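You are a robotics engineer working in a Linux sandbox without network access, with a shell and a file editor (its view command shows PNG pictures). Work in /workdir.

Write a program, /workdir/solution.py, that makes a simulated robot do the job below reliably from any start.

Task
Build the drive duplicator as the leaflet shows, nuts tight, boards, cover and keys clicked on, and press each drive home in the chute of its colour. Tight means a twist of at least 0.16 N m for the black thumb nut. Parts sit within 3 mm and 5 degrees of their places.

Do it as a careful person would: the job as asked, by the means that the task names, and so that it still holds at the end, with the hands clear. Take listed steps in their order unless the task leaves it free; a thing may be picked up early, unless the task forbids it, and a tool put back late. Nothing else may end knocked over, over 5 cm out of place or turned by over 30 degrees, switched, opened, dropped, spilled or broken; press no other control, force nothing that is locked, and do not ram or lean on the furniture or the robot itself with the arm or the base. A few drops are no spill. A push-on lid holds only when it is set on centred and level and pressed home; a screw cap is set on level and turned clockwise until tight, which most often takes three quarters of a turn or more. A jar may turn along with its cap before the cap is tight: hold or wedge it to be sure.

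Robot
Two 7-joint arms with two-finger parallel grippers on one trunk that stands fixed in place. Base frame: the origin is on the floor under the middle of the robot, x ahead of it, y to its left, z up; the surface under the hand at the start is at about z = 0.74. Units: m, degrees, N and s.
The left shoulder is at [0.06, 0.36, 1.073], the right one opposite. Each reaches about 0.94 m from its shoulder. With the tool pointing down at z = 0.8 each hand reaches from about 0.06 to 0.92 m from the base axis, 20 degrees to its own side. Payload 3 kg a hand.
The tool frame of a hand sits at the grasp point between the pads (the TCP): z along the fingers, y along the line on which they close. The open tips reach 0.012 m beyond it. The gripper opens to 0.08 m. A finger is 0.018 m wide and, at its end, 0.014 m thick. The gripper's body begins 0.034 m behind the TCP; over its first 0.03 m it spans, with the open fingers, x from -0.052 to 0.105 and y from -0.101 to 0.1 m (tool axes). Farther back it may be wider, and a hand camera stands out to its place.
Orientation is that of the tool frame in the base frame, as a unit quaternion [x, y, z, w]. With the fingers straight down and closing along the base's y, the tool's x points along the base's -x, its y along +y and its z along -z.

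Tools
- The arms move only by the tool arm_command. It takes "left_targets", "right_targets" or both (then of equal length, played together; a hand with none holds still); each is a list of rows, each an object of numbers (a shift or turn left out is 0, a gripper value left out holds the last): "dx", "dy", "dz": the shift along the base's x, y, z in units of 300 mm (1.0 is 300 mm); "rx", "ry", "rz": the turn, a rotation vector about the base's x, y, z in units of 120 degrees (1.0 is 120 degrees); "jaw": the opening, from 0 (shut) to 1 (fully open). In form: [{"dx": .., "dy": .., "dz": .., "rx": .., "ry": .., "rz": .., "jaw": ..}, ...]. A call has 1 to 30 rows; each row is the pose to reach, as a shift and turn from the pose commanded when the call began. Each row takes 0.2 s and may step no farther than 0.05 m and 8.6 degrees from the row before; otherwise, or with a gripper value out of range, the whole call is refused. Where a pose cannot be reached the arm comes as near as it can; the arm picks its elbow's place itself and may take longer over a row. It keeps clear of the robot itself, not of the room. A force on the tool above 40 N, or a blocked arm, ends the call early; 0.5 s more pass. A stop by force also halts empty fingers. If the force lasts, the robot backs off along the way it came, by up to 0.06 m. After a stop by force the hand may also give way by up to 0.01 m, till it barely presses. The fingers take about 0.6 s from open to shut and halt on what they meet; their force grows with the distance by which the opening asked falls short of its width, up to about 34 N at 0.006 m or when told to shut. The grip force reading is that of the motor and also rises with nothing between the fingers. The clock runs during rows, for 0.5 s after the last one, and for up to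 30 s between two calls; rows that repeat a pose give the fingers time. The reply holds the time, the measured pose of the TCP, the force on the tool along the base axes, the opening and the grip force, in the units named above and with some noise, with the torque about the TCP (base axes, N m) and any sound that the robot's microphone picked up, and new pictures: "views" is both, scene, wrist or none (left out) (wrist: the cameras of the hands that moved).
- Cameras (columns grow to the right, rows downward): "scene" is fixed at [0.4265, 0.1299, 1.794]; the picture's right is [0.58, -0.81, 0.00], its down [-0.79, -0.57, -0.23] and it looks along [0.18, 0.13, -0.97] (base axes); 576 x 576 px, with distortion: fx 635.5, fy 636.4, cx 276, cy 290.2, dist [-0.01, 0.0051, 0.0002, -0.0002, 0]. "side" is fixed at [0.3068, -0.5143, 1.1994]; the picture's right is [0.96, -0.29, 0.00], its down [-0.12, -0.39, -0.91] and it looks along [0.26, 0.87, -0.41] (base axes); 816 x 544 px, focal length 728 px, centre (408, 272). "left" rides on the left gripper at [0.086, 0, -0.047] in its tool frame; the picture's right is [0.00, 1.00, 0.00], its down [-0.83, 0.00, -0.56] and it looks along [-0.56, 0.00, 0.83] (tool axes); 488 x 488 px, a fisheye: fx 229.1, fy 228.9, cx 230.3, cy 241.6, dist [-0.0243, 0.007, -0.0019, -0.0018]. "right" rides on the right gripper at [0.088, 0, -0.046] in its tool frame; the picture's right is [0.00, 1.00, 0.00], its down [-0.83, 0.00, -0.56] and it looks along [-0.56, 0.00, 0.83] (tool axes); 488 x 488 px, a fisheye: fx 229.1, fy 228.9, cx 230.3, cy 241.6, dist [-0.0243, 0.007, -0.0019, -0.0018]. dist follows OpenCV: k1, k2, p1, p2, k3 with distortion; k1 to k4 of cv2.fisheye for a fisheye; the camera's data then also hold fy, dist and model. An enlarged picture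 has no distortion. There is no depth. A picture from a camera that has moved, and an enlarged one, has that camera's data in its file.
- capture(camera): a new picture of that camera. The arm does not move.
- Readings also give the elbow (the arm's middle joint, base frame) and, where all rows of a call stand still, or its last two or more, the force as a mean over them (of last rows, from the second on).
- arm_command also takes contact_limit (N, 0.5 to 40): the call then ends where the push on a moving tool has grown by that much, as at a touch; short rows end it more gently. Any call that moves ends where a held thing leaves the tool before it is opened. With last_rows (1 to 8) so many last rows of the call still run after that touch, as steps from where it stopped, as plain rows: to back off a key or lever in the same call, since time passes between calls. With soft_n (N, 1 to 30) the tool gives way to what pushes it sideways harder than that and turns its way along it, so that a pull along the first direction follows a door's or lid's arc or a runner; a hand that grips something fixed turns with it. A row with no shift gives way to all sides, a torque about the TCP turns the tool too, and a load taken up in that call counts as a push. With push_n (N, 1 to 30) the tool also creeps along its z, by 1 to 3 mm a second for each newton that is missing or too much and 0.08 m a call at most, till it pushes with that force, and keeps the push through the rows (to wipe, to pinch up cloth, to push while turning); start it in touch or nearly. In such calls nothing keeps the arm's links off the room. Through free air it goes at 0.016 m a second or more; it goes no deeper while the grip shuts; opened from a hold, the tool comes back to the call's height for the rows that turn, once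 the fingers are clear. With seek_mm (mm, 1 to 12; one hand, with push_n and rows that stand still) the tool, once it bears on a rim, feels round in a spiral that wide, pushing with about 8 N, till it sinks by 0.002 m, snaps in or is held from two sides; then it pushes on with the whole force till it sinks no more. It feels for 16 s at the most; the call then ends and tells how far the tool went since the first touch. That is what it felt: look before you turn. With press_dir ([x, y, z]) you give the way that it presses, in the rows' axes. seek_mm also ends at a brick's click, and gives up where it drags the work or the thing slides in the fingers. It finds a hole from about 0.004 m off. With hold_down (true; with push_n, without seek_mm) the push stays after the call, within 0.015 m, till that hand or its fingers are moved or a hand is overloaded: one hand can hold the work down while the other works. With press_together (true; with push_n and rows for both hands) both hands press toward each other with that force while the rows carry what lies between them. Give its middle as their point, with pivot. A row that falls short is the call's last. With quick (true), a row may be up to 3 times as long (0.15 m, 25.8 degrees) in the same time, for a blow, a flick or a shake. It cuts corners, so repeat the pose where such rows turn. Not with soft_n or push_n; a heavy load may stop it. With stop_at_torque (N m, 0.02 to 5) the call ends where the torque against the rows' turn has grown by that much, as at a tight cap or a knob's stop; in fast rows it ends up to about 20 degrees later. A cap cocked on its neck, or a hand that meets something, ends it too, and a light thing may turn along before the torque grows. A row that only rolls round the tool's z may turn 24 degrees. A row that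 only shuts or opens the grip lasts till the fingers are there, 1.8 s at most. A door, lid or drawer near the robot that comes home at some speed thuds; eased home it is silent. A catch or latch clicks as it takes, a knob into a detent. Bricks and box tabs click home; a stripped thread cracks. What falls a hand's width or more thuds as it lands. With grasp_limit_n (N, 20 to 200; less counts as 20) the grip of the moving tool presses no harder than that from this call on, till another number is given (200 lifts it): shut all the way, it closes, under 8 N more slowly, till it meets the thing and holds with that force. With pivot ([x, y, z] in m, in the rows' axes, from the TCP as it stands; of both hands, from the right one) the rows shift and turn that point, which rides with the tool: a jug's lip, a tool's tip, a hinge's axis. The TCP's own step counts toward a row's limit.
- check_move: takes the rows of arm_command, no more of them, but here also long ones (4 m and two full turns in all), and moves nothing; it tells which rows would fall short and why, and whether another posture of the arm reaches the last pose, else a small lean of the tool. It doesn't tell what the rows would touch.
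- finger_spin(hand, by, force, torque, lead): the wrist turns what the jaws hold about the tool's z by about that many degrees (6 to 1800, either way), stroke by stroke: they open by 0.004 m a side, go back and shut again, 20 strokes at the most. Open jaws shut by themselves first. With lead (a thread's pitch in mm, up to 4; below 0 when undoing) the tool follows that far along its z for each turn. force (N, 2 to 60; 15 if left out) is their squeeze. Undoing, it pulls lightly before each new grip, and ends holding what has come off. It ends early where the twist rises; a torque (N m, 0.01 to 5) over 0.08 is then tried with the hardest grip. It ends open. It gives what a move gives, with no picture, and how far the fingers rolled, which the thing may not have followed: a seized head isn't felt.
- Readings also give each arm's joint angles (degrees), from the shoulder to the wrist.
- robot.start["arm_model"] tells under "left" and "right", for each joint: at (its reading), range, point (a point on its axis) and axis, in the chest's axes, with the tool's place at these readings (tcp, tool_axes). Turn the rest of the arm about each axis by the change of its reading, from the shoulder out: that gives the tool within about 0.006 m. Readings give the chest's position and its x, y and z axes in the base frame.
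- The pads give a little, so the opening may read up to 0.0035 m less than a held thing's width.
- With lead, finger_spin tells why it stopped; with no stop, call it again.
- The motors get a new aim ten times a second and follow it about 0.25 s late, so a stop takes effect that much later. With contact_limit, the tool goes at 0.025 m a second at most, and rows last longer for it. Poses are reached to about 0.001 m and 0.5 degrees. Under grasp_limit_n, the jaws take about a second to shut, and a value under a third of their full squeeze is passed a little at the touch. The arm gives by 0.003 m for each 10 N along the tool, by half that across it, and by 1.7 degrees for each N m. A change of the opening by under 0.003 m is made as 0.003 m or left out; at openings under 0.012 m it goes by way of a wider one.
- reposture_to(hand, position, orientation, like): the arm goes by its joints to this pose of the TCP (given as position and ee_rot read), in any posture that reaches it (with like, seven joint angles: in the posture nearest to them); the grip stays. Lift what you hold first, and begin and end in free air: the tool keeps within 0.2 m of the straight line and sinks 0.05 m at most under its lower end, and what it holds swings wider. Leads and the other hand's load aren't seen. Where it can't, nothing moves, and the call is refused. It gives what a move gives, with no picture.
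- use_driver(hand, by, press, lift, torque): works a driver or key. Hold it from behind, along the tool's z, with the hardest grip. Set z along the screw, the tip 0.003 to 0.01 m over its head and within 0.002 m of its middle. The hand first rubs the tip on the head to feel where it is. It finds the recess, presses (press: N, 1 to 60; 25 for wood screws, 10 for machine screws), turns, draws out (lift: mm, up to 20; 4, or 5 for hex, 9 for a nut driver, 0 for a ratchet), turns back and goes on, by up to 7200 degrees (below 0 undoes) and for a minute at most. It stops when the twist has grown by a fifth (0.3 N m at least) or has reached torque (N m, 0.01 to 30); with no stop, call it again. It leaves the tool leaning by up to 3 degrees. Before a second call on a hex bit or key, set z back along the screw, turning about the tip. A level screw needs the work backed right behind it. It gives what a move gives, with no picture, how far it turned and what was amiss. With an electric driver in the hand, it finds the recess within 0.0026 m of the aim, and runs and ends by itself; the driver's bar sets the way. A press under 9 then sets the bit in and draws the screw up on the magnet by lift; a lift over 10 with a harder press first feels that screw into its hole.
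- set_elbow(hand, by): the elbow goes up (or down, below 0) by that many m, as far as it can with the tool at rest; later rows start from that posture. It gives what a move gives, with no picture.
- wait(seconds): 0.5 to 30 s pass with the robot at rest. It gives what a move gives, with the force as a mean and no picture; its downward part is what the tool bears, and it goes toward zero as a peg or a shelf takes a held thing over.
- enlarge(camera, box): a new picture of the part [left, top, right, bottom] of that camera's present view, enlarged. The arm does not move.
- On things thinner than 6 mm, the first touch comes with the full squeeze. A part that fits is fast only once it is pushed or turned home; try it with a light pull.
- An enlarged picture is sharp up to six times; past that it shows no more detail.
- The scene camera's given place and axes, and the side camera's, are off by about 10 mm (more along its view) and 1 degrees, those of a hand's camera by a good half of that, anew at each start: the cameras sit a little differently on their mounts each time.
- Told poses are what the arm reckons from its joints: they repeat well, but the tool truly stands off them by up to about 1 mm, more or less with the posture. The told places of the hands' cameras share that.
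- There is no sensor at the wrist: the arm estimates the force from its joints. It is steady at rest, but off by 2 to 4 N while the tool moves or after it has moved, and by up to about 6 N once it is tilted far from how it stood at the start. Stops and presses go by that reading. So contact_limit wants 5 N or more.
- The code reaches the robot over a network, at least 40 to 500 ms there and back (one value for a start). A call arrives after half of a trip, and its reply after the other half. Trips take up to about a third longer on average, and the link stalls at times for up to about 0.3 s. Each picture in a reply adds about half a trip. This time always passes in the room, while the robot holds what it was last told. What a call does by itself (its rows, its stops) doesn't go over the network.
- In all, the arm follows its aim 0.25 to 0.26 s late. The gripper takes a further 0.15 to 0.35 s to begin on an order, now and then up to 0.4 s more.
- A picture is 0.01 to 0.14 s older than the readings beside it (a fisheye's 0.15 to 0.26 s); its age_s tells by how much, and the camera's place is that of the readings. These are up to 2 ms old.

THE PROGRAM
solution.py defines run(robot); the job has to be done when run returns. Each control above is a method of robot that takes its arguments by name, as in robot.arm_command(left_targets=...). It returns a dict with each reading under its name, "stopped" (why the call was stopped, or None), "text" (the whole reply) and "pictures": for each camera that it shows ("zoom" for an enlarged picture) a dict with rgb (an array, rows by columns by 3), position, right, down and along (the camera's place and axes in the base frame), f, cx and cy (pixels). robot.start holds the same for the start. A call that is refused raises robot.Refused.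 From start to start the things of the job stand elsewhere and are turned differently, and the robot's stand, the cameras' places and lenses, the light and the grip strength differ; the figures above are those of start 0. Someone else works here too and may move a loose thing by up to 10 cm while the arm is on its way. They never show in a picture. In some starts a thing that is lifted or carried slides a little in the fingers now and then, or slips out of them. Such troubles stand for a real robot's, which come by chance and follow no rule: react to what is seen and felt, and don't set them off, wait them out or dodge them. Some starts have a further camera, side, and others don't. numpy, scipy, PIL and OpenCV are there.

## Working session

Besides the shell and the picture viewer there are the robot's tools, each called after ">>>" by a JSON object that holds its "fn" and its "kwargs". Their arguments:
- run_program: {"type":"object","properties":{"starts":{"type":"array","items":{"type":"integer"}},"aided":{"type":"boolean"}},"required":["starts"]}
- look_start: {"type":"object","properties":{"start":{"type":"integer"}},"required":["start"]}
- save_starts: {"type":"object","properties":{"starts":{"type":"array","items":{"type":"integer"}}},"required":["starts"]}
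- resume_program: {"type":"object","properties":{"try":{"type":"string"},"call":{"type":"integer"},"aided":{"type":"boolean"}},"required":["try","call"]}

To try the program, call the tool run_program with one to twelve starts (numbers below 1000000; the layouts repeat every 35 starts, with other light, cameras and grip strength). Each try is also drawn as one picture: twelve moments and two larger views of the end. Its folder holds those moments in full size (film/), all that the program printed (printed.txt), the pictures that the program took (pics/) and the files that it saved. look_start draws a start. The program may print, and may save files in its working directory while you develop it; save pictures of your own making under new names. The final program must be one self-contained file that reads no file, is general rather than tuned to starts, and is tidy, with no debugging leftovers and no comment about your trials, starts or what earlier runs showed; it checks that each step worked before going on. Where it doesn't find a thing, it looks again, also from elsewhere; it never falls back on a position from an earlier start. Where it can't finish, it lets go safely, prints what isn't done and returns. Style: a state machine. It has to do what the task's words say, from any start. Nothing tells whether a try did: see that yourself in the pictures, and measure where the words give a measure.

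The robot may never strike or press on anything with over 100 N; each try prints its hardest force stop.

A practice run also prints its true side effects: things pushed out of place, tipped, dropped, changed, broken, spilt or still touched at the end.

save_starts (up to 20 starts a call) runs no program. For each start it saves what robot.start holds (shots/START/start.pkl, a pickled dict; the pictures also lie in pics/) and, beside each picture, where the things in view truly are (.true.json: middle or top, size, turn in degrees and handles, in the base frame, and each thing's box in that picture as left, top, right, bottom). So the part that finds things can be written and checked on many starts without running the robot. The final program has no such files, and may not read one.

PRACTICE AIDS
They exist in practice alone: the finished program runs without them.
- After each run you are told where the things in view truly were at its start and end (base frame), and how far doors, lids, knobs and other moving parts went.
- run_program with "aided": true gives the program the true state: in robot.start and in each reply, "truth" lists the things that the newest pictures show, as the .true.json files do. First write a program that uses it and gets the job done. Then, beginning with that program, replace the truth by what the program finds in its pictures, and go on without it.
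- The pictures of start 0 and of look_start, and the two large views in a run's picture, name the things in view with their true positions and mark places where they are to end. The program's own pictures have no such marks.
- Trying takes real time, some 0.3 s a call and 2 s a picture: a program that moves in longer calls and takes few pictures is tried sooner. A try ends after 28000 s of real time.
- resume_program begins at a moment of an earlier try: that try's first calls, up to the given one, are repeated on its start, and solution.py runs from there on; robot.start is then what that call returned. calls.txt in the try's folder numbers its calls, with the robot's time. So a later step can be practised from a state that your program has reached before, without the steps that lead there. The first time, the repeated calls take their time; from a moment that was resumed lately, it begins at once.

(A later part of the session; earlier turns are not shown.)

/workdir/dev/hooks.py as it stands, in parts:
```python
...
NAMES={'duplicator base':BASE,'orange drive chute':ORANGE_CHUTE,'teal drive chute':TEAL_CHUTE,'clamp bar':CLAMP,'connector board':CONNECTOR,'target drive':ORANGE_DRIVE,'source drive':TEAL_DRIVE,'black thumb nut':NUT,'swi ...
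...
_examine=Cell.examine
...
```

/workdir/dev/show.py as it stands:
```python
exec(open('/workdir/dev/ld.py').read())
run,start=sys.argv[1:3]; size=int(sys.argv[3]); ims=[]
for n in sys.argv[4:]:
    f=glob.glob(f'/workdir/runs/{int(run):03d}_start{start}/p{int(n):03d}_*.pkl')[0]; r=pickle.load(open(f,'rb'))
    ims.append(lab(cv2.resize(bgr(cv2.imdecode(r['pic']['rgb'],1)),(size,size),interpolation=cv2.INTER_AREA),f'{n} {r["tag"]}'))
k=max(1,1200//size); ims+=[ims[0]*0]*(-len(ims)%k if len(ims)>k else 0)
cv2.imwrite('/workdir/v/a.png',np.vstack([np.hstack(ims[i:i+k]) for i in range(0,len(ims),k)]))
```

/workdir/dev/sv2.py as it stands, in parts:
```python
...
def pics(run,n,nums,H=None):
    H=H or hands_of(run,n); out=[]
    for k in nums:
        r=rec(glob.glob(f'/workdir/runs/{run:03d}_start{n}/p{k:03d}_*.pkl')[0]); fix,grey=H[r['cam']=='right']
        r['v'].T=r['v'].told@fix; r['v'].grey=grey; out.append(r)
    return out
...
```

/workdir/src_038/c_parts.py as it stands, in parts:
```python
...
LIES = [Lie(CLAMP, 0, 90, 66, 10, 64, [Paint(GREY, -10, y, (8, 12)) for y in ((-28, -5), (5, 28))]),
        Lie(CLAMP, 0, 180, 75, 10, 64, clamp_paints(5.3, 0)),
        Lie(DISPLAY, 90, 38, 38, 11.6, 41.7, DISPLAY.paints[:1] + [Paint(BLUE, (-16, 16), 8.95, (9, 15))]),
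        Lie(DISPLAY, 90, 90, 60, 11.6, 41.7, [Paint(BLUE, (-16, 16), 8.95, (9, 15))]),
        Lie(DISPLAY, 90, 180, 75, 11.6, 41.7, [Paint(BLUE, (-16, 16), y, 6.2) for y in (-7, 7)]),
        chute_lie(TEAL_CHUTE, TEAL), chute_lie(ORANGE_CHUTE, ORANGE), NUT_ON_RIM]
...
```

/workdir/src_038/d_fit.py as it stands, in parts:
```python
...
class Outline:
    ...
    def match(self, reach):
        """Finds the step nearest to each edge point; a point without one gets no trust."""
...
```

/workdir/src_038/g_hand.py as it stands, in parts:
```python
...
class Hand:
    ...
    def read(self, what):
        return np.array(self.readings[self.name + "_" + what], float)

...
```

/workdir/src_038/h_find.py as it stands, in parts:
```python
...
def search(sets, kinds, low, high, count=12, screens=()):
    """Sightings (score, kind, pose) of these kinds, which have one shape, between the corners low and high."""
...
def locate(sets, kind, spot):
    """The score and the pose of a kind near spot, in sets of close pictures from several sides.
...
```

```bash
cd /workdir; cat src/h_find.py | sed -n 1,335p
```

```text
# ---------------------------------------------------------------- searching the table for a shape

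BINS, RIM_POINTS = 12, 56
CORNERS = np.array([(0.22, -0.4), (1.05, 0.7)])


def clear_of_hand(view, uv):
    """Which of these pixels show the table, not the hand."""
    if view.mask is None:
        view.mask = np.ones(view.rgb.shape[:2], np.uint8)
        for shape, T, _ in view.screens:
            corners = apply(inv(view.T) @ T, shape.solids[0].corners)
            lines = np.linspace(corners[:, None], corners[None], 9).reshape(-1, 3)
            seen = view.pixels(lines[lines[:, 2] > 0.2 * np.linalg.norm(lines, axis=1)])
            if len(seen) and (shape is FINGER or not view.model):
                cv2.fillConvexPoly(view.mask, cv2.convexHull(seen.astype(np.int32)), 0)
        view.mask = cv2.erode(view.mask, np.ones((9, 9), np.uint8), borderValue=0)
    return sample(view.mask, uv) * view.inside(uv) > 0


def edge_maps(views, height, low, high, cell):
    """For each direction, how clearly an edge crosses each cell of a level plane, and where that plane is seen."""
    x, y = (np.arange(a, b, cell) for a, b in zip(low, high))
    maps, seen = np.zeros((BINS, len(x), len(y)), np.float32), np.zeros((len(x), len(y)), bool)
    for view in views:
        rim = np.array([(u, v) for u in (0, 0.5, 1) for v in (0, 0.5, 1)]) * view.size
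        rays = view.rays(rim)
        rays[:, 2] = np.minimum(rays[:, 2], -0.1)
        ends = (view.T[:3, 3] + rays * (height - view.T[2, 3]) / rays[:, 2:])[:, :2]
        (i0, j0), (i1, j1) = (np.clip((f(ends, 0) - low) / cell, 0, seen.shape).astype(int) for f in (np.min, np.max))
        if min(i1 - i0, j1 - j0) < 8:
            continue
        uv = np.float32(view.project(np.stack(np.broadcast_arrays(x[i0:i1, None], y[j0:j1], height), -1)))
        valid = cv2.erode(clear_of_hand(view, uv).astype(np.uint8), np.ones((3, 3), np.uint8)) > 0
        blur = 0.5 * cell * view.f[0] / (view.T[2, 3] - height)
        flat = sample(smoothed(view, 0.7 if blur < 1 else 1.4 if blur < 2 else 2.8), uv)
        edges = directions(flat, 0.014) * valid[..., None]
        clearness = total(edges * edges) + 1e-9
        for k, angle in enumerate(np.arange(BINS) * 2 * np.pi / BINS):
            along = np.maximum(0, edges @ np.float32([-math.cos(angle), math.sin(angle)]))
            np.maximum(maps[k, i0:i1, j0:j1], along * along * along / clearness, out=maps[k, i0:i1, j0:j1])
        seen[i0:i1, j0:j1] |= valid
    return maps, seen


def template(kind, yaw, eye):
    """The places and directions of a kind's edges in the level plane of its top, as seen from the direction eye.

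    Of a part that stands upright, only the rims of its top count."""
    shape, R = kind.shape, rot_z(yaw)
    index = np.flatnonzero((shape.a[:, 2] - shape.b[:, 2] > 0.9) & (np.abs(shape.point[:, 2] - kind.top) < 4 * MM))
    points = shape.point[index] + shape.b[index] * shape.radius[index, None]
    if kind.fallen:
        index, points = shape.visible(eye @ R)
    some = np.linspace(0, len(index) - 1, RIM_POINTS).astype(int)
    flat = np.column_stack([np.eye(2), -eye[:2] / eye[2]]) @ R
    x, y = flat @ shape.along[index[some]].T
    return (points[some] - kind.top * UP) @ flat.T, np.round(np.arctan2(x, -y) * BINS / np.pi).astype(int) % BINS


def candidates(views, kind, foot, low, high, count):
    """The likeliest poses of a kind within the corners low and high. For a lie, the views have to look one way.

    Edges have to be there both along and across it, so that long straight lines don't pass for it."""
    eye, halves = (-views[0].T[:3, 2], 2) if kind.fallen else (UP, 1)
    radius = np.linalg.norm(template(kind, 0, eye)[0], axis=1).max()
    cell = 0.65 * MM + radius / 60
    yaws = [0] if kind.round else np.linspace(0, 180 * halves, halves * round(2 * radius / cell), endpoint=False)
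    templates = [template(kind, yaw, eye) for yaw in yaws]
    edge = math.ceil(max(np.abs(points).max() for points, _ in templates) / cell) + 1
    low = np.asarray(low) - edge * cell
    maps, seen = edge_maps(views, foot + kind.top, low, np.asarray(high) + edge * cell, cell)
    crowd = cv2.blur(maps.mean(0), (9, 9))
    for edges in maps:
        edges[:] = np.where(seen, cv2.GaussianBlur(edges, (0, 0), 0.7) - crowd, 0.15)
    n, m = np.array(seen.shape) - 2 * edge
    best, turn = np.full((n, m), -1.0, np.float32), np.zeros((n, m))
    for yaw, (points, bins) in zip(yaws, templates):
        sums, groups = np.zeros((2, n, m), np.float32), (bins - bins[0] + BINS // 4) % BINS // (BINS // 2)
        for group, k, (i, j) in zip(groups, bins, edge + np.round(points / cell).astype(int)):
            sums[group] += maps[k][i:i + n, j:j + m]
        counts = np.maximum(1, np.bincount(groups, minlength=2)).tolist()
        score = ((sums[0] + sums[1]) / RIM_POINTS + np.minimum(sums[0] / counts[0], sums[1] / counts[1])) / 2
        turn[score > best] = yaw
        best = np.maximum(best, score)
    peaks = np.argwhere((best >= cv2.dilate(best, np.ones((9, 9), np.uint8))) & (best > 0.2))
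    peaks = peaks[np.argsort(-best[tuple(peaks.T)])[:count]]
    return [pose((*(low + (p + edge) * cell), foot), rot_z(turn[tuple(p)])) for p in peaks]


def colours(view, kind, paint, T):
    """The tones of a patch of paint, or None where the view doesn't show it."""
    eye = apply(inv(T), view.T[:3, 3])
    uv = view.project(apply(T, paint.points))
    shown = clear_of_hand(view, uv) & (unit(eye - paint.points)[:, 2] > 0.2)
    shown &= ~kind.shape.hides(paint.points, eye, -0.8 * MM)
    return tones(sample(view.rgb, uv[None, shown]))[0] - view.grey if shown.mean() > 0.5 else None


def likeness(views, kind, T):
    """How well a kind's colours agree with the pictures, from 0 to 1. The best view counts, since others may glare."""
    matches = []
    for paint in kind.paints:
        found = [tones for tones in (colours(view, kind, paint, T) for view in views) if tones is not None]
        if found:
            matches.append(max(map(paint.agreement, found)))
    return np.mean(matches) if matches else 0.0


def showing(views, shape, T):
    """Those of the views that show some of the shape."""
    points = apply(T, np.vstack([shape.corners, shape.middle]))
    return [view for view in views if view.inside(view.project(points)).any()]


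def alike(kind, A, B, distance=4 * MM, angle=6):
    """Whether two poses are about the same for a thing of this kind."""
    return np.linalg.norm(A[:3, 3] - B[:3, 3]) < distance and (
        kind.round or min(angle_between(A @ place(yaw=turn), B) for turn in kind.turns) < angle)


def grounded(shape, T):
    """The pose T, set upright on the table. A drive may stand a little higher, in its rack."""
    return pose((*T[:2, 3], TABLE + 2 * MM * (shape is DRIVE)), rot_z(yaw_of(T)))


def appraise(sets, kind, T, screens=()):
    """How well the sets of pictures, each taken from one place, bear out a kind near the pose T; and its pose."""
    shape, fits, T = kind.shape, [], grounded(kind.shape, T)
    corners, screens = apply(T, shape.corners), [screen for screen in screens if screen[0] is not shape]
    sets = [views for views in sets if hidden(corners, views[0].T[:3, 3], screens).mean() < 0.3] or sets
    spread = (3, 3, 1.5, 1, 1, 3) if shape is DRIVE else (3, 3, 0.7, 0.3, 0.3, 3)
    poses = [T @ place(yaw=yaw) for yaw in (range(-6, 7, 2) if kind.fallen else [0])]
    for views in sorted(sets, key=lambda views: np.linalg.norm(views[0].T[:3, 3] - T[:3, 3]))[:3]:
        views = showing(views, shape, T)
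        if any(clear_of_hand(view, view.project(apply(T, [kind.top * UP])))[0] for view in views):
            rough = sweep(views, shape, poses, lattice(np.eye(3)[:2], 4, 1), count=2)
            found, support = best_fit(views, shape, rough, spread, (1.5, 1.0, 0.7))
            fits.append((support * likeness(views, kind, found) ** 0.7, found))
    if not fits:
        return 0.0, T
    fits.sort(key=lambda found: -found[0])
    return np.mean([score for score, _ in fits[:2]]), fits[0][1]


def search(sets, kinds, low, high, count=12, screens=()):
    """Sightings (score, kind, pose) of these kinds, which have one shape, between the corners low and high."""
    shape, sightings, tried = kinds[0].shape, [], []
    everywhere, lying = [view for views in sets for view in views], kinds[0].fallen
    for views in [[view] for view in everywhere] if lying else sets:
        below, reach = views[0].T[:2, 3], 0.85 * (views[0].T[2, 3] - TABLE)
        frame = np.array([(0, 0), (0, 1), (1, 0), (1, 1)])
        ends = np.vstack([view.on_plane(view.size * frame, TABLE) for view in views])
        near = np.max([low, below - reach, ends[:, :2].min(0)], 0)
        far = np.min([high, below + reach, ends[:, :2].max(0)], 0)
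        if np.any(far - near < 0.02):
            continue
        for T in candidates(views, kinds[0], TABLE + 4 * MM * (shape is DRIVE), near, far, 2 if lying else count):
            if any(alike(kinds[0], T, other, 2 * MM, 2) for other in tried):
                continue
            tried.append(T)
            for kind in kinds:
                for turned in [T @ place(yaw=yaw) for yaw in (HALF if len(kind.turns) == 1 else (0,))]:
                    if likeness(showing(everywhere, shape, T), kind, turned) > 0.3:
                        score, found = appraise(sets, kind, turned, screens)
                        sightings += [(score, kind, found)] * int(score > 0.3)
    return sightings


def locate(sets, kind, spot):
    """The score and the pose of a kind near spot, in sets of close pictures from several sides.

    The part may have come to rest on something else, level or leaning."""
    shape, views, pivot = kind.shape, sum(sets, []), pose(kind.shape.middle)
    starts, found = [], []
    for own in sets[:2]:
        for foot in TABLE + np.array([0, 12 * MM]):
            for T in candidates(own, kind, foot, spot - 0.025, spot + 0.025, 1):
                sight = own[0].T[:3, 3] - T[:3, 3]
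                starts += [shifted(T @ place(yaw=yaw), rise * MM * sight / sight[2]) for rise in (0, 4, 8)
                           for yaw in (HALF if len(kind.turns) == 1 else [0])]
    leans = [pivot @ pose(R=turn(angle)) @ inv(pivot) for turn in (rot_x, rot_y) for angle in (-18, -11, -5, 5, 11, 18)]
    for tilts, loose, doubt in (([np.eye(4)], 0.3, 0), (leans, 10, 0.08)):
        tilted = [T @ tilt for T in starts for tilt in tilts]
        for T in sweep(views, shape, tilted, lattice(np.eye(3)[:2], 4, 1), count=4):
            T, _ = fit(views, shape, T, (5, 5, 5, loose, loose, 5), (3, 2, 1.5, 1, 0.7))
            support = np.mean([fit(own, shape, T, (0.7, 0.7, 0.7, 0.3, 0.3, 0.7), (1, 0.5))[1] for own in sets])
            sunk = apply(T, shape.skin)[:, 2].min() < TABLE - 2.5 * MM
            found.append((support * likeness(views, kind, T) ** 0.7 - doubt - 0.2 * sunk, T))
    return max(found + [(0.0, None)], key=lambda fitted: fitted[0])


def fresh_patches(before, after, known):
    """The poses of the patches, the largest first, in which the picture after has new edges, away from known things."""
    cell, level = 1.5 * MM, TABLE + 8 * MM
    old, new = (edge_maps([view], level, *CORNERS, cell)[0] for view in (before, after))
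    fresh = np.max([now - cv2.dilate(then, np.ones((3, 3), np.uint8)) for then, now in zip(old, new)], 0)
    fresh = np.uint8(cv2.blur(np.maximum(fresh, 0), (7, 7)) > 0.4)
    for thing in known:
        outline = after.on_plane(after.project(apply(thing.T, thing.kind.shape.corners)), level)
        hull = cv2.convexHull(np.int32((outline[:, :2] - CORNERS[0]) / cell)[:, ::-1])
        cv2.polylines(cv2.fillConvexPoly(fresh, hull, 0), [hull], True, 0, 20)
    patches = sorted(cv2.findContours(fresh, cv2.RETR_EXTERNAL, cv2.CHAIN_APPROX_SIMPLE)[0], key=cv2.contourArea)
    boxes = [cv2.minAreaRect(patch[:, 0, ::-1]) for patch in patches[::-1] if cv2.contourArea(patch) > 150]
    return [pose((*(CORNERS[0] + cell * np.array(middle)), TABLE), rot_z(yaw + 90 * (width > length)))
            for middle, (length, width), yaw in boxes]


def label_lead(views, drive, others):
    """By how much the face that should bear a drive's label is lighter than its back, which is black."""
    lights = []
    for side in (-1, 1):
        own = np.array([(x, 13 * side, z) for x in (-42, -38, 38, 42) for z in range(90, 138, 4)]) * MM
        points, found = apply(drive.T, own), []
        for view in views:
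            uv, eye = view.project(points), view.T[:3, 3]
            shown = clear_of_hand(view, uv) & (side * unit(apply(inv(drive.T), eye) - own)[:, 1] > 0.2)
            shown &= ~hidden(points, eye, [(other.kind.shape, other.T, 3 * MM) for other in others])
            found += list((tones(sample(view.rgb, uv[None]))[0] - view.grey)[shown, 0])
        lights.append(np.median(found) if len(found) > 8 else -1.05)
    return lights[0] - lights[1]


def overlap(kind, T, other, at):
    """Whether two things at these poses would stand in each other."""
    return any(np.mean(box_room(apply(inv(B) @ A, a.skin), b.low, b.high) < 0) > 0.3
               for a, A, b, B in ((kind.shape, T, other.shape, at), (other.shape, at, kind.shape, T)))


def choose(sightings, wanted, taken=()):
    """The best sightings, as many of each part as the list wanted names. Small things give way to large ones."""
    wanted, chosen = list(wanted), []
    for _, kind, T in sorted(sightings, key=lambda s: -s[0] - 2 * np.ptp(s[1].part.shape.corners, axis=0).max()):
        if kind.part in wanted and not any(overlap(kind, T, other.kind, other.T) for other in chosen + list(taken)):
            wanted.remove(kind.part)
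            chosen.append(Thing(kind, T))
    return chosen


def stereo(views, things):
    """Points above the table, apart from these things, in whole pictures that were taken side by side."""
    first = views[0]
    known = np.zeros(first.rgb.shape[:2], np.uint8)
    for thing in things:
        for solid in thing.kind.shape.solids:
            hull = cv2.convexHull(first.project(apply(thing.T, solid.corners)).astype(np.int32))
            cv2.fillConvexPoly(known, hull, 1)
    uv = np.stack(np.meshgrid(*(np.arange(0, n, 2.0) for n in first.size)), -1)
    rays, eye = first.rays(uv), first.T[:3, 3]
    valid = (rays[..., 2] < -0.55) & ((rays @ first.tool[:3, :3]) @ (0.2, 0, 1) > 0.1) & clear_of_hand(first, uv)
    valid &= cv2.dilate(known, np.ones((13, 13), np.uint8))[::2, ::2] == 0
    rays /= -np.minimum(rays[..., 2:], -0.4)
    fine = np.float32(np.stack(np.meshgrid(*(np.arange(n) / 8 for n in first.size)), -1))

    def power(image):
        return cv2.blur(total(image * image), (7, 7))[::2, ::2]

    own, *rest = (image - cv2.GaussianBlur(image, (0, 0), 3) for image in (smoothed(view, 0.7) for view in views))
    detail = power(own)
    drops = 1 / np.linspace(1 / (eye[2] - TABLE + 0.04), 1 / (eye[2] - TABLE - 0.22), 80)
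    costs = np.zeros((len(drops), *detail.shape), np.float32)
    for cost, drop in zip(costs, drops):
        for view, image in zip(views[1:], rest):
            seen = sample(image, sample(np.float32(view.project(eye + drop * rays[::4, ::4])), fine))
            cost += power(own - seen) / (detail + 2e-4) / len(rest)
    best = np.clip(costs.argmin(0), 3, len(drops) - 4)
    far, before, at, after, near = (np.take_along_axis(costs, best[None] + k, 0)[0] for k in (-3, -1, 0, 1, 3))
    for k in range(-4, 5):
        np.put_along_axis(costs, np.clip(best[None] + k, 0, len(drops) - 1), 9, 0)
    valid &= (detail > 4e-4) & (at < 0.5) & (np.minimum(far, near) > at + 0.12) & (costs.min(0) > 1.5 * at + 0.08)
    level = best + np.clip(0.5 * (before - after) / np.maximum(before - 2 * at + after, 1e-6), -1, 1)
    points = eye + rays[valid] * np.interp(level[valid], np.arange(len(drops)), drops)[:, None]
    return points[points[:, 2] > TABLE + 8 * MM]


def columns(clouds, things):
    """Short posts under those points which two of the clouds agree on and none of these things explain."""
    points = np.vstack(clouds)
    witnesses = sum(cKDTree(cloud).query(points, distance_upper_bound=0.02)[0] < 1 for cloud in clouds)
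    points = points[(witnesses > 1) & (cKDTree(points).query_ball_point(points, 7 * MM, return_length=True) >= 8)]
    for thing in things:
        points = points[box_room(apply(inv(thing.T), points), thing.kind.shape.low, thing.kind.shape.high) > 10 * MM]
    cells = np.unique(np.round((points - TABLE * UP) / (7 * MM)), axis=0)
    cells = np.unique(np.vstack([cells, cells - (0, 0, 3), cells - (0, 0, 6)]), axis=0)
    return cells[cells[:, 2] > 0] * 7 * MM + TABLE * UP


def left_edge(wholes):
    """The y of the first long straight line on the left, where the mat ends before the wall, or None."""
    low, cell = np.array([0.62, 0.46]), 2 * MM
    maps, seen = edge_maps(wholes, TABLE, low, (0.9, 0.8), cell)
    share = maps[BINS // 2].sum(0) / np.maximum(seen.sum(0), 40)
    return low[1] + cell * np.argmax(share > 0.75) if share.max() > 0.75 else None


def calibrate(sets, wholes, guess):
    """Finds the error of the camera's mount from sets of pictures of the base and whole ones of the open fingers.

    Gives it together with the base's pose and the share of edges found."""
    spread = np.array([30, 30, 0.5, 0.1, 0.1, 10, 8, 8, 8, 0.8, 0.8, 0.8])
    seen = []
    for views in sets:
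        for view in views:
            view.T = view.told
        for T in candidates(views, BASE, TABLE, guess[:2, 3] - 0.04, guess[:2, 3] + 0.04, 1):
            sight = unit(T[:3, 3] - views[0].T[:3, 3])
            poses = [shifted(T @ place(yaw=half + yaw), depth * MM * sight)
                     for half in HALF for yaw in (-1, 0, 1) for depth in range(-15, 16, 5)]
            poses = sweep(views, BASE.shape, poses, lattice(np.eye(3)[:2], 5, 1))
            seen.append((views[0], *best_fit(views, BASE.shape, poses, (3, 3, 4, 1, 1, 1))))
    if len(seen) < 3:
        return np.eye(4), guess, 0.0
    frame = max(seen, key=lambda found: found[2])[1]
    frame = pose((*frame[:2, 3], TABLE), rot_z(yaw_of(frame)))

    def base(x, view):
        return view.told @ inv(view.told @ twist(x[6:])) @ frame @ twist(x[:6])

    def pads(x, view):
        return view.told @ inv(view.told @ twist(x[6:])) @ view.tool

    def misses(x):
        return np.concatenate([0.3 * x / spread] + [untwist(inv(T) @ base(x, view)) * (2, 2, 1, 1, 1, 4) * support
                                                    for view, T, support in seen])

    rough = least_squares(lambda x: misses(x - 1), np.ones(12), loss="soft_l1", diff_step=1e-3).x - 1
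    sights = [(view, BASE.shape, base) for views in sets for view in views]
    x, _ = adjust(sights, rough, spread, (1.5, 1, 0.7))
    for view in map(copy.copy, wholes):
        view.T, view.screens = view.told, []
        sights.append((view, PADS, pads))
    x, support = adjust(sights, x, spread, (3, 2, 1.5, 1, 0.7, 0.5, 0.4))
    return twist(x[6:]), frame @ twist(x[:6]), support
```

```bash
cd /workdir; python3 dev/show.py 39 87 330 249 250 251 282 283 284 368 369 370 398 399 400; python3 -c "
from PIL import Image
im=Image.open('runs/039_start87/over03.png'); print(im.size); im.resize((1000,1000)).save('v/b.png')"
```

```text
(576, 576)
```

View /workdir/v/a.png

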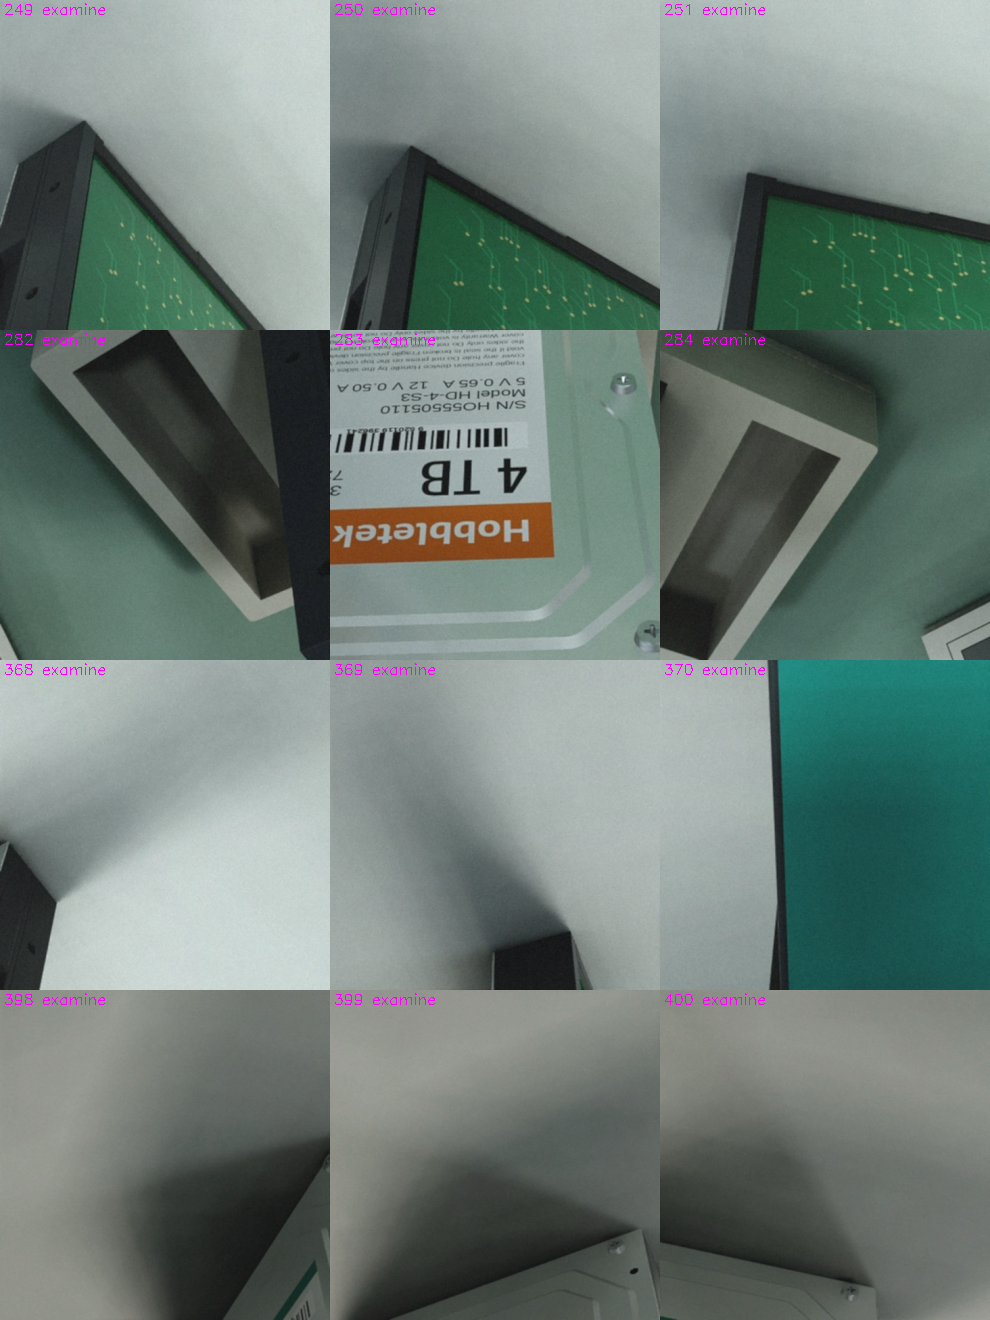

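View /workdir/v/b.png

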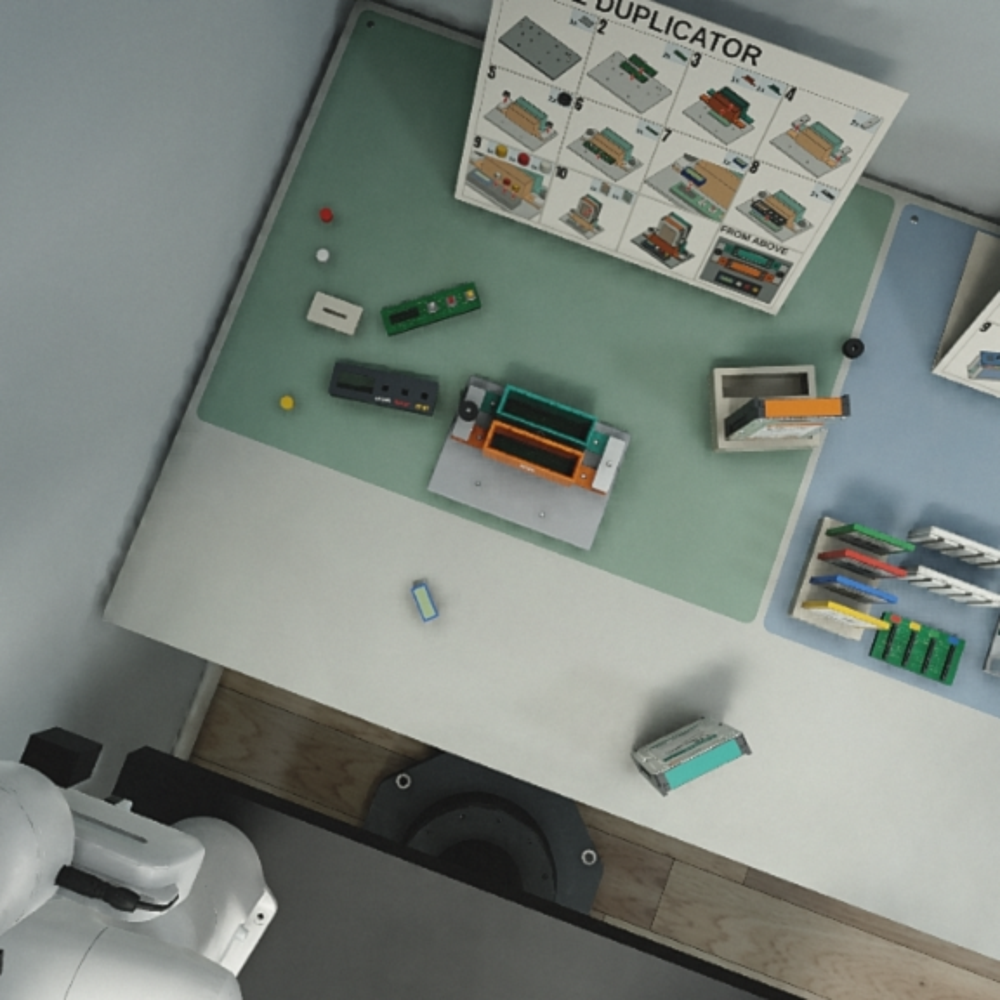

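```bash
cd /workdir; cat src/d_fit.py; grep -h -c '^!! examine' runs/03[3-9]_*/log.txt | tr '\n' ' '; grep -n "def examine" -A22 dev/hooks.py
```

```text
# ---------------------------------------------------------------- fitting a shape to the edges in pictures

def tones(rgb):
    """Brightness and two colour channels in which a step counts alike in light and in shade."""
    return cv2.transform(np.log(rgb.astype(np.float32) + 14), TONES)


def total(image):
    return cv2.transform(image, np.ones((1, image.shape[2]), np.float32))


def sample(image, uv):
    flat = np.ascontiguousarray(uv, np.float32).reshape(-1, uv.shape[-2] if uv.ndim > 2 else 1, 2)
    parts = [cv2.remap(image, flat[i:i + 30000], None, cv2.INTER_LINEAR, borderMode=cv2.BORDER_REPLICATE)
             for i in range(0, len(flat), 30000)]
    return np.concatenate(parts).reshape(uv.shape[:-1] + image.shape[2:])


@functools.lru_cache(maxsize=14)
def smoothed(view, sigma):
    return tones(cv2.GaussianBlur(view.rgb.astype(np.float32), (0, 0), sigma))


def directions(image, faint):
    """The direction of the edge in each pixel, as cosine and sine of twice its angle, short where it is faint."""
    gx, gy = (cv2.Sobel(image, cv2.CV_32F, *order, scale=1 / 8) for order in ((1, 0), (0, 1)))
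    a, b = total(gx * gx - gy * gy), 2 * total(gx * gy)
    length = cv2.magnitude(a, b) + np.float32(faint ** 2)
    return cv2.merge([a / length, b / length])


@functools.lru_cache(maxsize=8)
def edge_directions(view, sigma):
    return directions(smoothed(view, sigma), 0.03 / sigma)


def hidden(points, eye, screens):
    """Which of these points lie behind one of the screens (a shape, its pose, and how much larger it may be)."""
    behind = np.zeros(len(points), bool)
    for shape, T, grow in screens:
        back, rest = inv(T), ~behind
        behind[rest] = shape.hides(apply(back, points[rest]), apply(back, eye), grow)
    return behind


class Outline:
    """The edge points of a shape at the pose T that one view shows, less those behind other things."""

    def __init__(self, view, shape, T, screens=(), most=420):
        eye = view.T[:3, 3]
        index, points = shape.visible(apply(inv(T), eye))
        world = apply(T, points)
        uv = view.project(world)
        step = view.project(world + 0.2 * MM * shape.along[index] @ T[:3, :3].T) - uv
        scale = view.f[0] * MM / np.linalg.norm(world - eye, axis=1)
        keep = view.inside(uv, 4) & (np.linalg.norm(step, axis=1) > 0.05 * scale)
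        keep &= (world - eye) @ view.T[:3, 2] > 0
        keep[keep] = ~hidden(world[keep], eye, list(screens) + view.screens)
        keep = np.flatnonzero(keep)
        if len(keep) > most:
            keep = keep[np.linspace(0, len(keep) - 1, most).astype(int)]
        self.view, self.index, self.points, self.uv = view, index[keep], points[keep], uv[keep]
        self.weight = shape.weight[self.index]
        self.along = unit(step[keep])
        self.normal = self.along[:, ::-1] * [1, -1]
        self.scale = float(np.median(scale[keep])) if len(keep) else 1.0

    def steps(self, reach):
        """The strength of the picture's steps across each edge point, up to reach pixels to either side."""
        gap = max(0.5, reach / 14)
        image = smoothed(self.view, 0.7 if gap < 1 else 1.4)
        offsets = np.arange(-math.ceil(reach / gap) - 2, math.ceil(reach / gap) + 3) * gap
        line = self.uv[:, None] + offsets[:, None] * self.normal[:, None]
        wide = np.clip(0.3 * self.scale, 1.0, 2.0)
        profile = sum(sample(image, line + k * wide * self.along[:, None]) for k in (-1, 0, 1)) / 3
        return offsets[2:-2], np.linalg.norm(profile[:, 3:-1] + 0.5 * profile[:, 4:]
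                                             - profile[:, 1:-3] - 0.5 * profile[:, :-4], axis=2) / (2 * gap)

    def match(self, reach):
        """Finds the step nearest to each edge point; a point without one gets no trust."""
        offsets, strength = self.steps(reach)
        floor = min(1.5 * np.percentile(strength, 30) + 0.004, 0.05)
        peak = np.zeros(strength.shape, bool)
        peak[:, 1:-1] = (strength[:, 1:-1] >= strength[:, :-2]) & (strength[:, 1:-1] > strength[:, 2:])
        clear = np.maximum(strength - floor, 0)
        merit = peak * clear / (clear + 0.05) * np.exp(-1.2 * (offsets / reach) ** 2)
        k = np.clip(merit.argmax(1), 1, len(offsets) - 2)
        n = np.arange(len(k))
        before, at, after = strength[n, k - 1], strength[n, k], strength[n, k + 1]
        fine = np.clip(0.5 * (before - after) / np.minimum(before - 2 * at + after, -1e-9), -0.5, 0.5)
        self.reach, self.offset = reach, offsets[k] + fine * (offsets[1] - offsets[0])
        self.found = self.uv + self.offset[:, None] * self.normal
        self.trust = (merit[n, k] > 0) * clear[n, k] / (clear[n, k] + 0.012)
        return self

    def misses(self, T):
        return np.sum((self.view.project(apply(T, self.points)) - self.found) * self.normal, 1)

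    def support(self):
        """The share of the edge points that have a step in the picture right on them."""
        near = np.abs(self.offset) < 0.7 + 0.25 * self.scale
        return float(np.sum(self.weight * near * np.minimum(1, 2 * self.trust))), float(np.sum(self.weight))


def twist(x):
    """The pose for a shift in mm and a turn in degrees."""
    return pose(np.asarray(x[:3]) * MM, rot(np.radians(x[3:6])))


def untwist(T):
    return np.r_[T[:3, 3] / MM, np.degrees(rotvec(T))]


def adjust(sights, x, spread, reaches, screens=()):
    """Changes the numbers x until in each sight (view, shape, placing) the shape lies on the view's edges.

    placing(x, view) gives the shape's pose, spread how far each number may be from nought, and reaches how
    far (mm) each round looks for an edge. Gives the numbers and the share of the edges that were found."""
    stiff = np.diag(1 / np.asarray(spread, float) ** 2)
    for reach in tuple(reaches) + (None,):
        outlines = [(Outline(view, shape, placing(x, view), screens), placing) for view, shape, placing in sights]
        outlines = [(o.match(max(2.0, (reach or 0.5) * o.scale)), placing) for o, placing in outlines
                    if len(o.index) >= 8]
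        if not outlines:
            return x, 0.0
        for _ in range(3 if reach else 0):
            normal, pull = stiff.copy(), stiff @ x
            for o, placing in outlines:
                r = o.misses(placing(x, o.view))
                J = np.stack([o.misses(placing(x + 0.02 * e, o.view)) - r for e in np.eye(len(x))], 1) / 0.02
                w = o.weight * o.trust / (1 + (r / (0.3 * o.reach)) ** 2) ** 2
                w *= min(1.0, 24 / len(r)) / (0.25 ** 2 + (0.06 * o.scale) ** 2)
                normal += J.T @ (J * w[:, None])
                pull += J.T @ (w * r)
            x = x - np.linalg.solve(normal, pull)
    found, sought = np.sum([o.support() for o, _ in outlines], 0)
    return x, found / sought


def fit(views, shape, T, spread, reaches=(2.0, 1.0, 0.5, 0.4), screens=(), prior=None):
    """The shape's pose, sought from T on, and its share of edges found.

    spread tells how far it may be from prior, in mm and degrees along the shape's own axes."""
    pivot, back = pose(shape.middle), pose(-shape.middle)
    frame = (T if prior is None else prior) @ pivot
    sights = [(view, shape, lambda x, _: frame @ twist(x) @ back) for view in views]
    x, support = adjust(sights, untwist(inv(frame) @ T @ pivot), spread, reaches, screens)
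    return frame @ twist(x) @ back, support


def lattice(axes, reach, step):
    """Shifts of up to reach mm along two axes."""
    n = np.arange(-round(reach / step), round(reach / step) + 1) * step * MM
    return np.stack(np.meshgrid(n, n), -1).reshape(-1, 2) @ np.asarray(axes, float)


def sweep(views, shape, poses, shifts, screens=(), count=3):
    """Tries each pose at each shift, and gives the few at which the pictures' edges run most like the shape's."""
    found = []
    for T in poses:
        score, weight = np.zeros(len(shifts)), 1e-6
        for view in views:
            o = Outline(view, shape, T, screens, 200)
            if len(o.index) < 8:
                continue
            sigma = 0.7 if o.scale < 2 else 1.4 if o.scale < 5 else 2.8
            world = apply(T, o.points)
            slope = np.stack([view.project(world + 2 * MM * e) - o.uv for e in np.eye(3)], 1) / (2 * MM)
            edges = sample(edge_directions(view, sigma), o.uv[:, None] + shifts @ slope)
            x, y = o.normal.T
            score += np.einsum("nkc,nc->k", edges, np.stack([x * x - y * y, 2 * x * y], 1) * o.weight[:, None])
            weight += o.weight.sum()
        found.append((score.max() / weight, shifted(T, shifts[score.argmax()])))
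    return [T for _, T in sorted(found, key=lambda f: -f[0])[:count]]


def best_fit(views, shape, poses, spread, reaches=(1.5, 1.0, 0.5, 0.4), screens=()):
    return max((fit(views, shape, T, spread, reaches, screens) for T in poses), key=lambda found: found[1])
3 2 1 0 1 10 23 0 0 0 0 0 0 10 10 10 10 9 8 15 10 0 0 0 0 22 3 0 105:def examine(self,thing):
106-    tag=DEV.tag; DEV.tag='examine'; was=(form(thing.kind),(thing.T[:2,3]*1e3).round(0),DEV.n); t0=time.time(); ok=_examine(self,thing); DEV.tag=tag
107-    t=[t for t in DEV.seen if NAMES.get(t['name']) is thing.kind.part and np.linalg.norm(np.subtract(t['centre'][:2],thing.T[:2,3]))<0.04]
108-    note('!! examine',*was,'->',ok,form(thing.kind),'z%.1f t%.0f y%.0f'%((thing.T[2,3]-TABLE)*1e3,math.degrees(math.acos(min(1,thing.T[2,2]))),yaw_of(thing.T)),'P'*thing.perched,'true',[(x['tilt'],x['yaw'],round((x['centre'][2]-TABLE)*1e3)) for x in t],'%.0fs'%(time.time()-t0))
109-    return ok
110-Cell.examine=examine
111-
112-_face=Cell.face
113-def face(self,drive,views):
114-    n=DEV.n; lead=label_lead(views,drive,[t for t in self.things if t is not drive]); _face(self,drive,views)
115-    t=[t for t in DEV.all.values() if NAMES.get(t['name']) is drive.kind and np.linalg.norm(np.subtract(t['centre'][:2],drive.T[:2,3]))<0.02]
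116-    note('!! face',drive.kind.name,'lead %.2f'%lead,'pics',DEV.n-n,'err',[round(wrap(x['yaw']-yaw_of(drive.T))) for x in t])
117-Cell.face=face
118-_plan=Cell.plan
119-def plan(self,seats):
120-    if not self.slack:
121-        DEV.plans=getattr(DEV,'plans',0)+1
122-        pickle.dump(dict(things=[(form(t.kind),t.T,SEATS.index(t.seat) if t.seat else None,t.relays,t.perched) for t in [self.base]+self.things],clutter=self.clutter if DEV.plans==1 else None,wall=self.wall,mishaps=self.mishaps,seats=[SEATS.index(s) for s in seats],hands=[(h.fix,h.grey) for h in self.hands]),open('cell%02d.pkl'%DEV.plans,'wb'))
123-        if DEV.plans==1: note('!! wall %.3f'%self.wall,'clutter',len(self.clutter))
124-    return _plan(self,seats)
125-Cell.plan=plan
126-
127-_find_leads=Cell.find_leads
```

```bash
cd /workdir; cat > dev/ex1.py <<'E'
exec(open("/workdir/dev/sv2.py").read())
import re,sys
cv2.setNumThreads(1)
def cases():
    out=[]
    for f in sorted(glob.glob('/workdir/runs/03[3-9]_*/log.txt')):
        run,n=map(int,re.search(r'(\d+)_start(\d+)',f).groups())
        for l in open(f):
            m=re.match(r'!! examine (.*?) \[\s*(-?\d+)\.\s+(-?\d+)\.\] (\d+) -> (\w+) (.*?) z(\S+) t(\d+) y(\S+) (P?) true (\[.*\])',l)
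            if m: out.append(dict(run=run,n=n,name=m[1],spot=np.array([int(m[2]),int(m[3])])/1e3,pic=int(m[4]),ok=m[5]=='True',form=m[6],true=eval(m[11]),line=l.strip()))
    return out
def sets_of(c):
    D=f"/workdir/runs/{c['run']:03d}_start{c['n']}/"; k=c['pic']; nums=[]
    while glob.glob(D+f'p{k:03d}_examine.pkl') and len(nums)<6: nums.append(k); k+=1
    R=pics(c['run'],c['n'],nums); sets=[]
    for r in R:
        if sets and np.linalg.norm(sets[-1][0].T[:3,3]-r['v'].T[:3,3])<0.004: sets[-1].append(r['v'])
        elif len(sets)<3: sets.append([r['v']])
        else: break
    return sets
K={k.name:k for k in NAMES.values()}
if __name__=='__main__':
    C=cases(); print(len(C)); part=int(sys.argv[1]); res=[]
    for c in C[part::2]:
        try: sets=sets_of(c)
        except Exception as e: print('skip',c['line'],e); continue
        if len(sets)<2: continue
        p=K[c['name'].split('/')[0]]
        c['forms']=[locate(sets,kind,c['spot']) for kind in [p]+LIES if kind.part is p]
        res.append(c); pickle.dump(res,open(f'/workdir/dev/ex{part}.pkl','wb'))
        print(c['run'],c['n'],c['line'][11:],[round(s,2) for s,_ in c['forms']],flush=True)
E
export OMP_NUM_THREADS=1 OPENBLAS_NUM_THREADS=1; (python3 dev/ex1.py 0 > /tmp/ex0.txt 2>&1 &) ; (python3 dev/ex1.py 1 > /tmp/ex1.txt 2>&1 &); sleep 45; cat /tmp/ex0.txt /tmp/ex1.txt; sed -n 56,85p runs/039_start97/log.txt | cut -c1-230
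```

```text
147
34 35 teal chute/L0 [856. 231.] 20 -> True teal chute/L0 z0.2 t0 y-0  true [(90, -90.0, 17)] 20s [np.float64(0.28), np.float64(0.82)]
34 35 teal chute [457.  21.] 133 -> True teal chute z0.8 t0 y90  true [(0, 90.0, 26)] 32s [np.float64(0.9), np.float64(0.21)]
35 44 yellow key [866. 412.] 327 -> True yellow key z0.8 t0 y-1  true [] 15s [np.float64(0.9), np.float64(0.51), np.float64(0.56)]
35 51 orange chute [738. 116.] 154 -> True orange chute z1.5 t0 y90  true [(0, -90.0, 26)] 24s [np.float64(0.81), np.float64(0.2)]
35 52 thumb nut/L0 [653. 265.] 208 -> False thumb nut z-0.1 t0 y87  true [(0, -154.0, 32)] 17s [np.float64(0.45), np.float64(0.4)]
35 52 thumb nut/L0 [657.  87.] 214 -> False thumb nut/L0 z-0.0 t0 y88  true [] 18s [np.float64(0.17), np.float64(0.25)]
35 52 thumb nut/L0 [287.  72.] 297 -> False thumb nut/L0 z-0.1 t0 y91  true [] 18s [np.float64(0.37), np.float64(0.35)]
35 52 cover [457. 122.] 442 -> True cover z1.2 t0 y-135  true [(0, -135.0, 8)] 21s [np.float64(0.81)]
35 58 clamp bar/L0 [633.  29.] 209 -> False clamp bar/L0 z0.1 t0 y93  true [] 19s [np.float64(0.25), np.float64(0.33), np.float64(0.22)]
35 58 clamp bar/L0 [ 615. -278.] 215 -> False clamp bar/L0 z0.2 t0 y-8  true [] 20s [np.float64(0.3), np.float64(0.36), np.float64(0.29)]
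35 58 clamp bar/L0 [ 674. -379.] 281 -> True clamp bar/L0 z3.2 t0 y-177 P true [] 25s [np.float64(0.44), np.float64(0.48), 0.0]
147
34 35 teal chute/L0 [453.  19.] 46 -> True teal chute/L0 z-0.1 t0 y90  true [(90, 0.0, 17)] 25s [np.float64(0.23), np.float64(0.83)]
35 44 connector board [491. -74.] 128 -> True connector board z0.2 t1 y-95  true [(0, -95.0, 7)] 20s [np.float64(0.76)]
35 47 switch board [567. 104.] 231 -> True switch board z6.3 t21 y11 P true [(21, 11.0, 16)] 20s [np.float64(0.72)]
35 52 thumb nut/L0 [286. 131.] 205 -> False thumb nut/L0 z-0.0 t0 y100  true [] 20s [0.0, np.float64(0.35)]
35 52 thumb nut/L0 [286. 108.] 211 -> False thumb nut/L0 z0.0 t0 y96  true [] 15s [0.0, np.float64(0.42)]
35 52 thumb nut/L0 [698. 126.] 300 -> False thumb nut/L0 z-0.0 t0 y-90  true [] 16s [np.float64(0.34), np.float64(0.39)]
35 58 clamp bar/L0 [ 616. -229.] 212 -> False clamp bar/L0 z0.4 t0 y89  true [] 20s [np.float64(0.3), np.float64(0.35), np.float64(0.23)]
35 58 clamp bar/L1 [694. 225.] 218 -> False clamp bar z0.1 t0 y-86  true [(0, -86.0, 18)] 21s [np.float64(0.58), np.float64(0.51), np.float64(0.47)]
35 58 clamp bar/L0 [605.  56.] 387 -> False clamp bar/L0 z0.0 t0 y3  true [] 21s [np.float64(0.21), np.float64(0.36), np.float64(0.22)]
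35 58 clamp bar/L0 [280.  67.] 394 -> False clamp bar/L0 z5.4 t1 y-180 P true [] 17s [np.float64(0.26), np.float64(0.41), np.float64(0.24)]
35 58 clamp bar/L1 [486. 400.] 420 -> True clamp bar z18.7 t1 y47 P true [] 20s [np.float64(0.46), np.float64(0.45), np.float64(0.38)]
   #184 185.1 r arm_  [474.1   7.7 809.5] F [-0.6 -0.5 -0.7] w25.2 g38 
   #185 188.1 r repo  [632.1 165.6 789.7] F [-0.5 -0.6  0. ] w25.2 g38 
  align 0.81 0.81 [ 0.08 -0.03  0.2  -0.52  0.29 -0.03] true-est [-1.6 -1.9 -0.9] y-0.2 foot34.0 base true-est [-0.7 -0.5 -0.6] y0.1 foot0.0
   #192 191.1 r arm_  [633.4 166.5 789.9] F [-1.1 -1.5  0.3] w25.2 g38 
   #193 192.6 r arm_ {'contact_limit': 7.0} [633.5 166.7 775.4] F [-0.8  0.2  1. ] w25.2 g38 
   #194 193.3 r arm_  [633.5 166.7 775.4] F [-0.8  0.3  1.2] w25.2 g38 
   #195 194.8 r arm_ {'contact_limit': 7.0} [633.6 167.2 766.9] F [-0.2 -0.1  1.5] w25.2 g38  STOP: stopped in row 3 (right hand): the force on the tool changed by as much as was asked; the 
  touch 0.19 true-est [ 0.2 -1.9 -0.8] y-0.1 foot11.0 inB [ 0.6  5.1 11. ] y0.0
   #197 197.4 r arm_  [633.5 167.1 766.6] F [-0.2  1.2  8.4] w25.2 g39 
   #198 199.0 r arm_  [633.4 166.8 766.2] F [ 0.2  1.8 13.4] w25.2 g38 
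   #199 200.5 r arm_  [633.3 167.1 765.2] F [-1.   1.5 20.7] w25.2 g38 heard: snap
   #200 202.1 r arm_  [633.4 167.2 765.2] F [-0.3  3.   2.8] w25.2 g38 
  push -1.50 true-est [ 0.4 -1.7 -0.1] y-0.1 foot10.0 inB [ 0.6  5.1 10. ] y0.0
   #201 203.3 r arm_  [633.4 165.4 764.4] F [0.2 0.5 2.4] w30.2 g0  STOP: stopped in row 2 (right hand): the force on the tool passed its limit at 40 N (the reading
   #202 204.0 r arm_  [633.2 165.3 768.3] F [-0.3  0.8  0.4] w30.2 g0 
   #203 205.0 r arm_  [633.1 164.3 822.7] F [-0.2  0.2  0.4] w30.2 g0 
  inspect 0.91 [-0.42  0.06 -0.51 -0.12  0.14  0.28] true-est [-0.4 -1.2 -0.2] y-0.2 foot10.0 inB [ 0.6  5.1 10. ] y0.0
== connector board -> rear connector board left cost 1.88 w 26.00 at [-2.  0. 15.] z [ 0.21 -0.   -0.98] askew 0 call 209 pic 112 t 473
   #210 209.9 r repo  [505.3 -51.  942.4] F [-0.1 -1.5 -0.5] w30.2 g0 
   #211 212.0 r repo  [ 377.1 -264.9 1060.9] F [1.1 0.  1.4] w30.2 g0 
   #212 214.1 r repo  [ 249.8 -479.8 1180.5] F [ 1.1 -0.2 -0.2] w30.2 g0 
   #213 215.7 l repo  [ 364.9  241.4 1082.7] F [-0.3 -0.1 -0.6] w80.0 g0 
   #214 217.8 l repo  [479.4 102.2 946.2] F [-0.3 -2.3  0.1] w80.0 g0 
   #215 219.7 l repo  [593.6 -37.5 810. ] F [ 0.1 -0.5  0.5] w80.0 g0 
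   #216 221.1 l arm_  [593.3 -37.2 810.2] F [ 1.  -0.8 -0.7] w35.7 g0 
  sight 0.90 0.63 true-est [-0.8  0.2  0.3] y0.7 foot0.0
  level true-est [-0.8  0.   0. ] y0.7 foot0.0 inB [205.1 -22.7   0. ] y-165.0
   #218 222.1 l arm_  [593.3 -35.6 810.3] F [ 0.7 -1.3 -0.6] w35.7 g0 
   #219 225.4 l arm_ {'contact_limit': 7.0} [593.2 -35.6 754.2] F [-0.8 -0.4 -0.1] w35.7 g0 
   #220 226.8 l arm_  [593.1 -35.6 754.3] F [-0.6 -0.9 -0.3] w25.2 g38 
```

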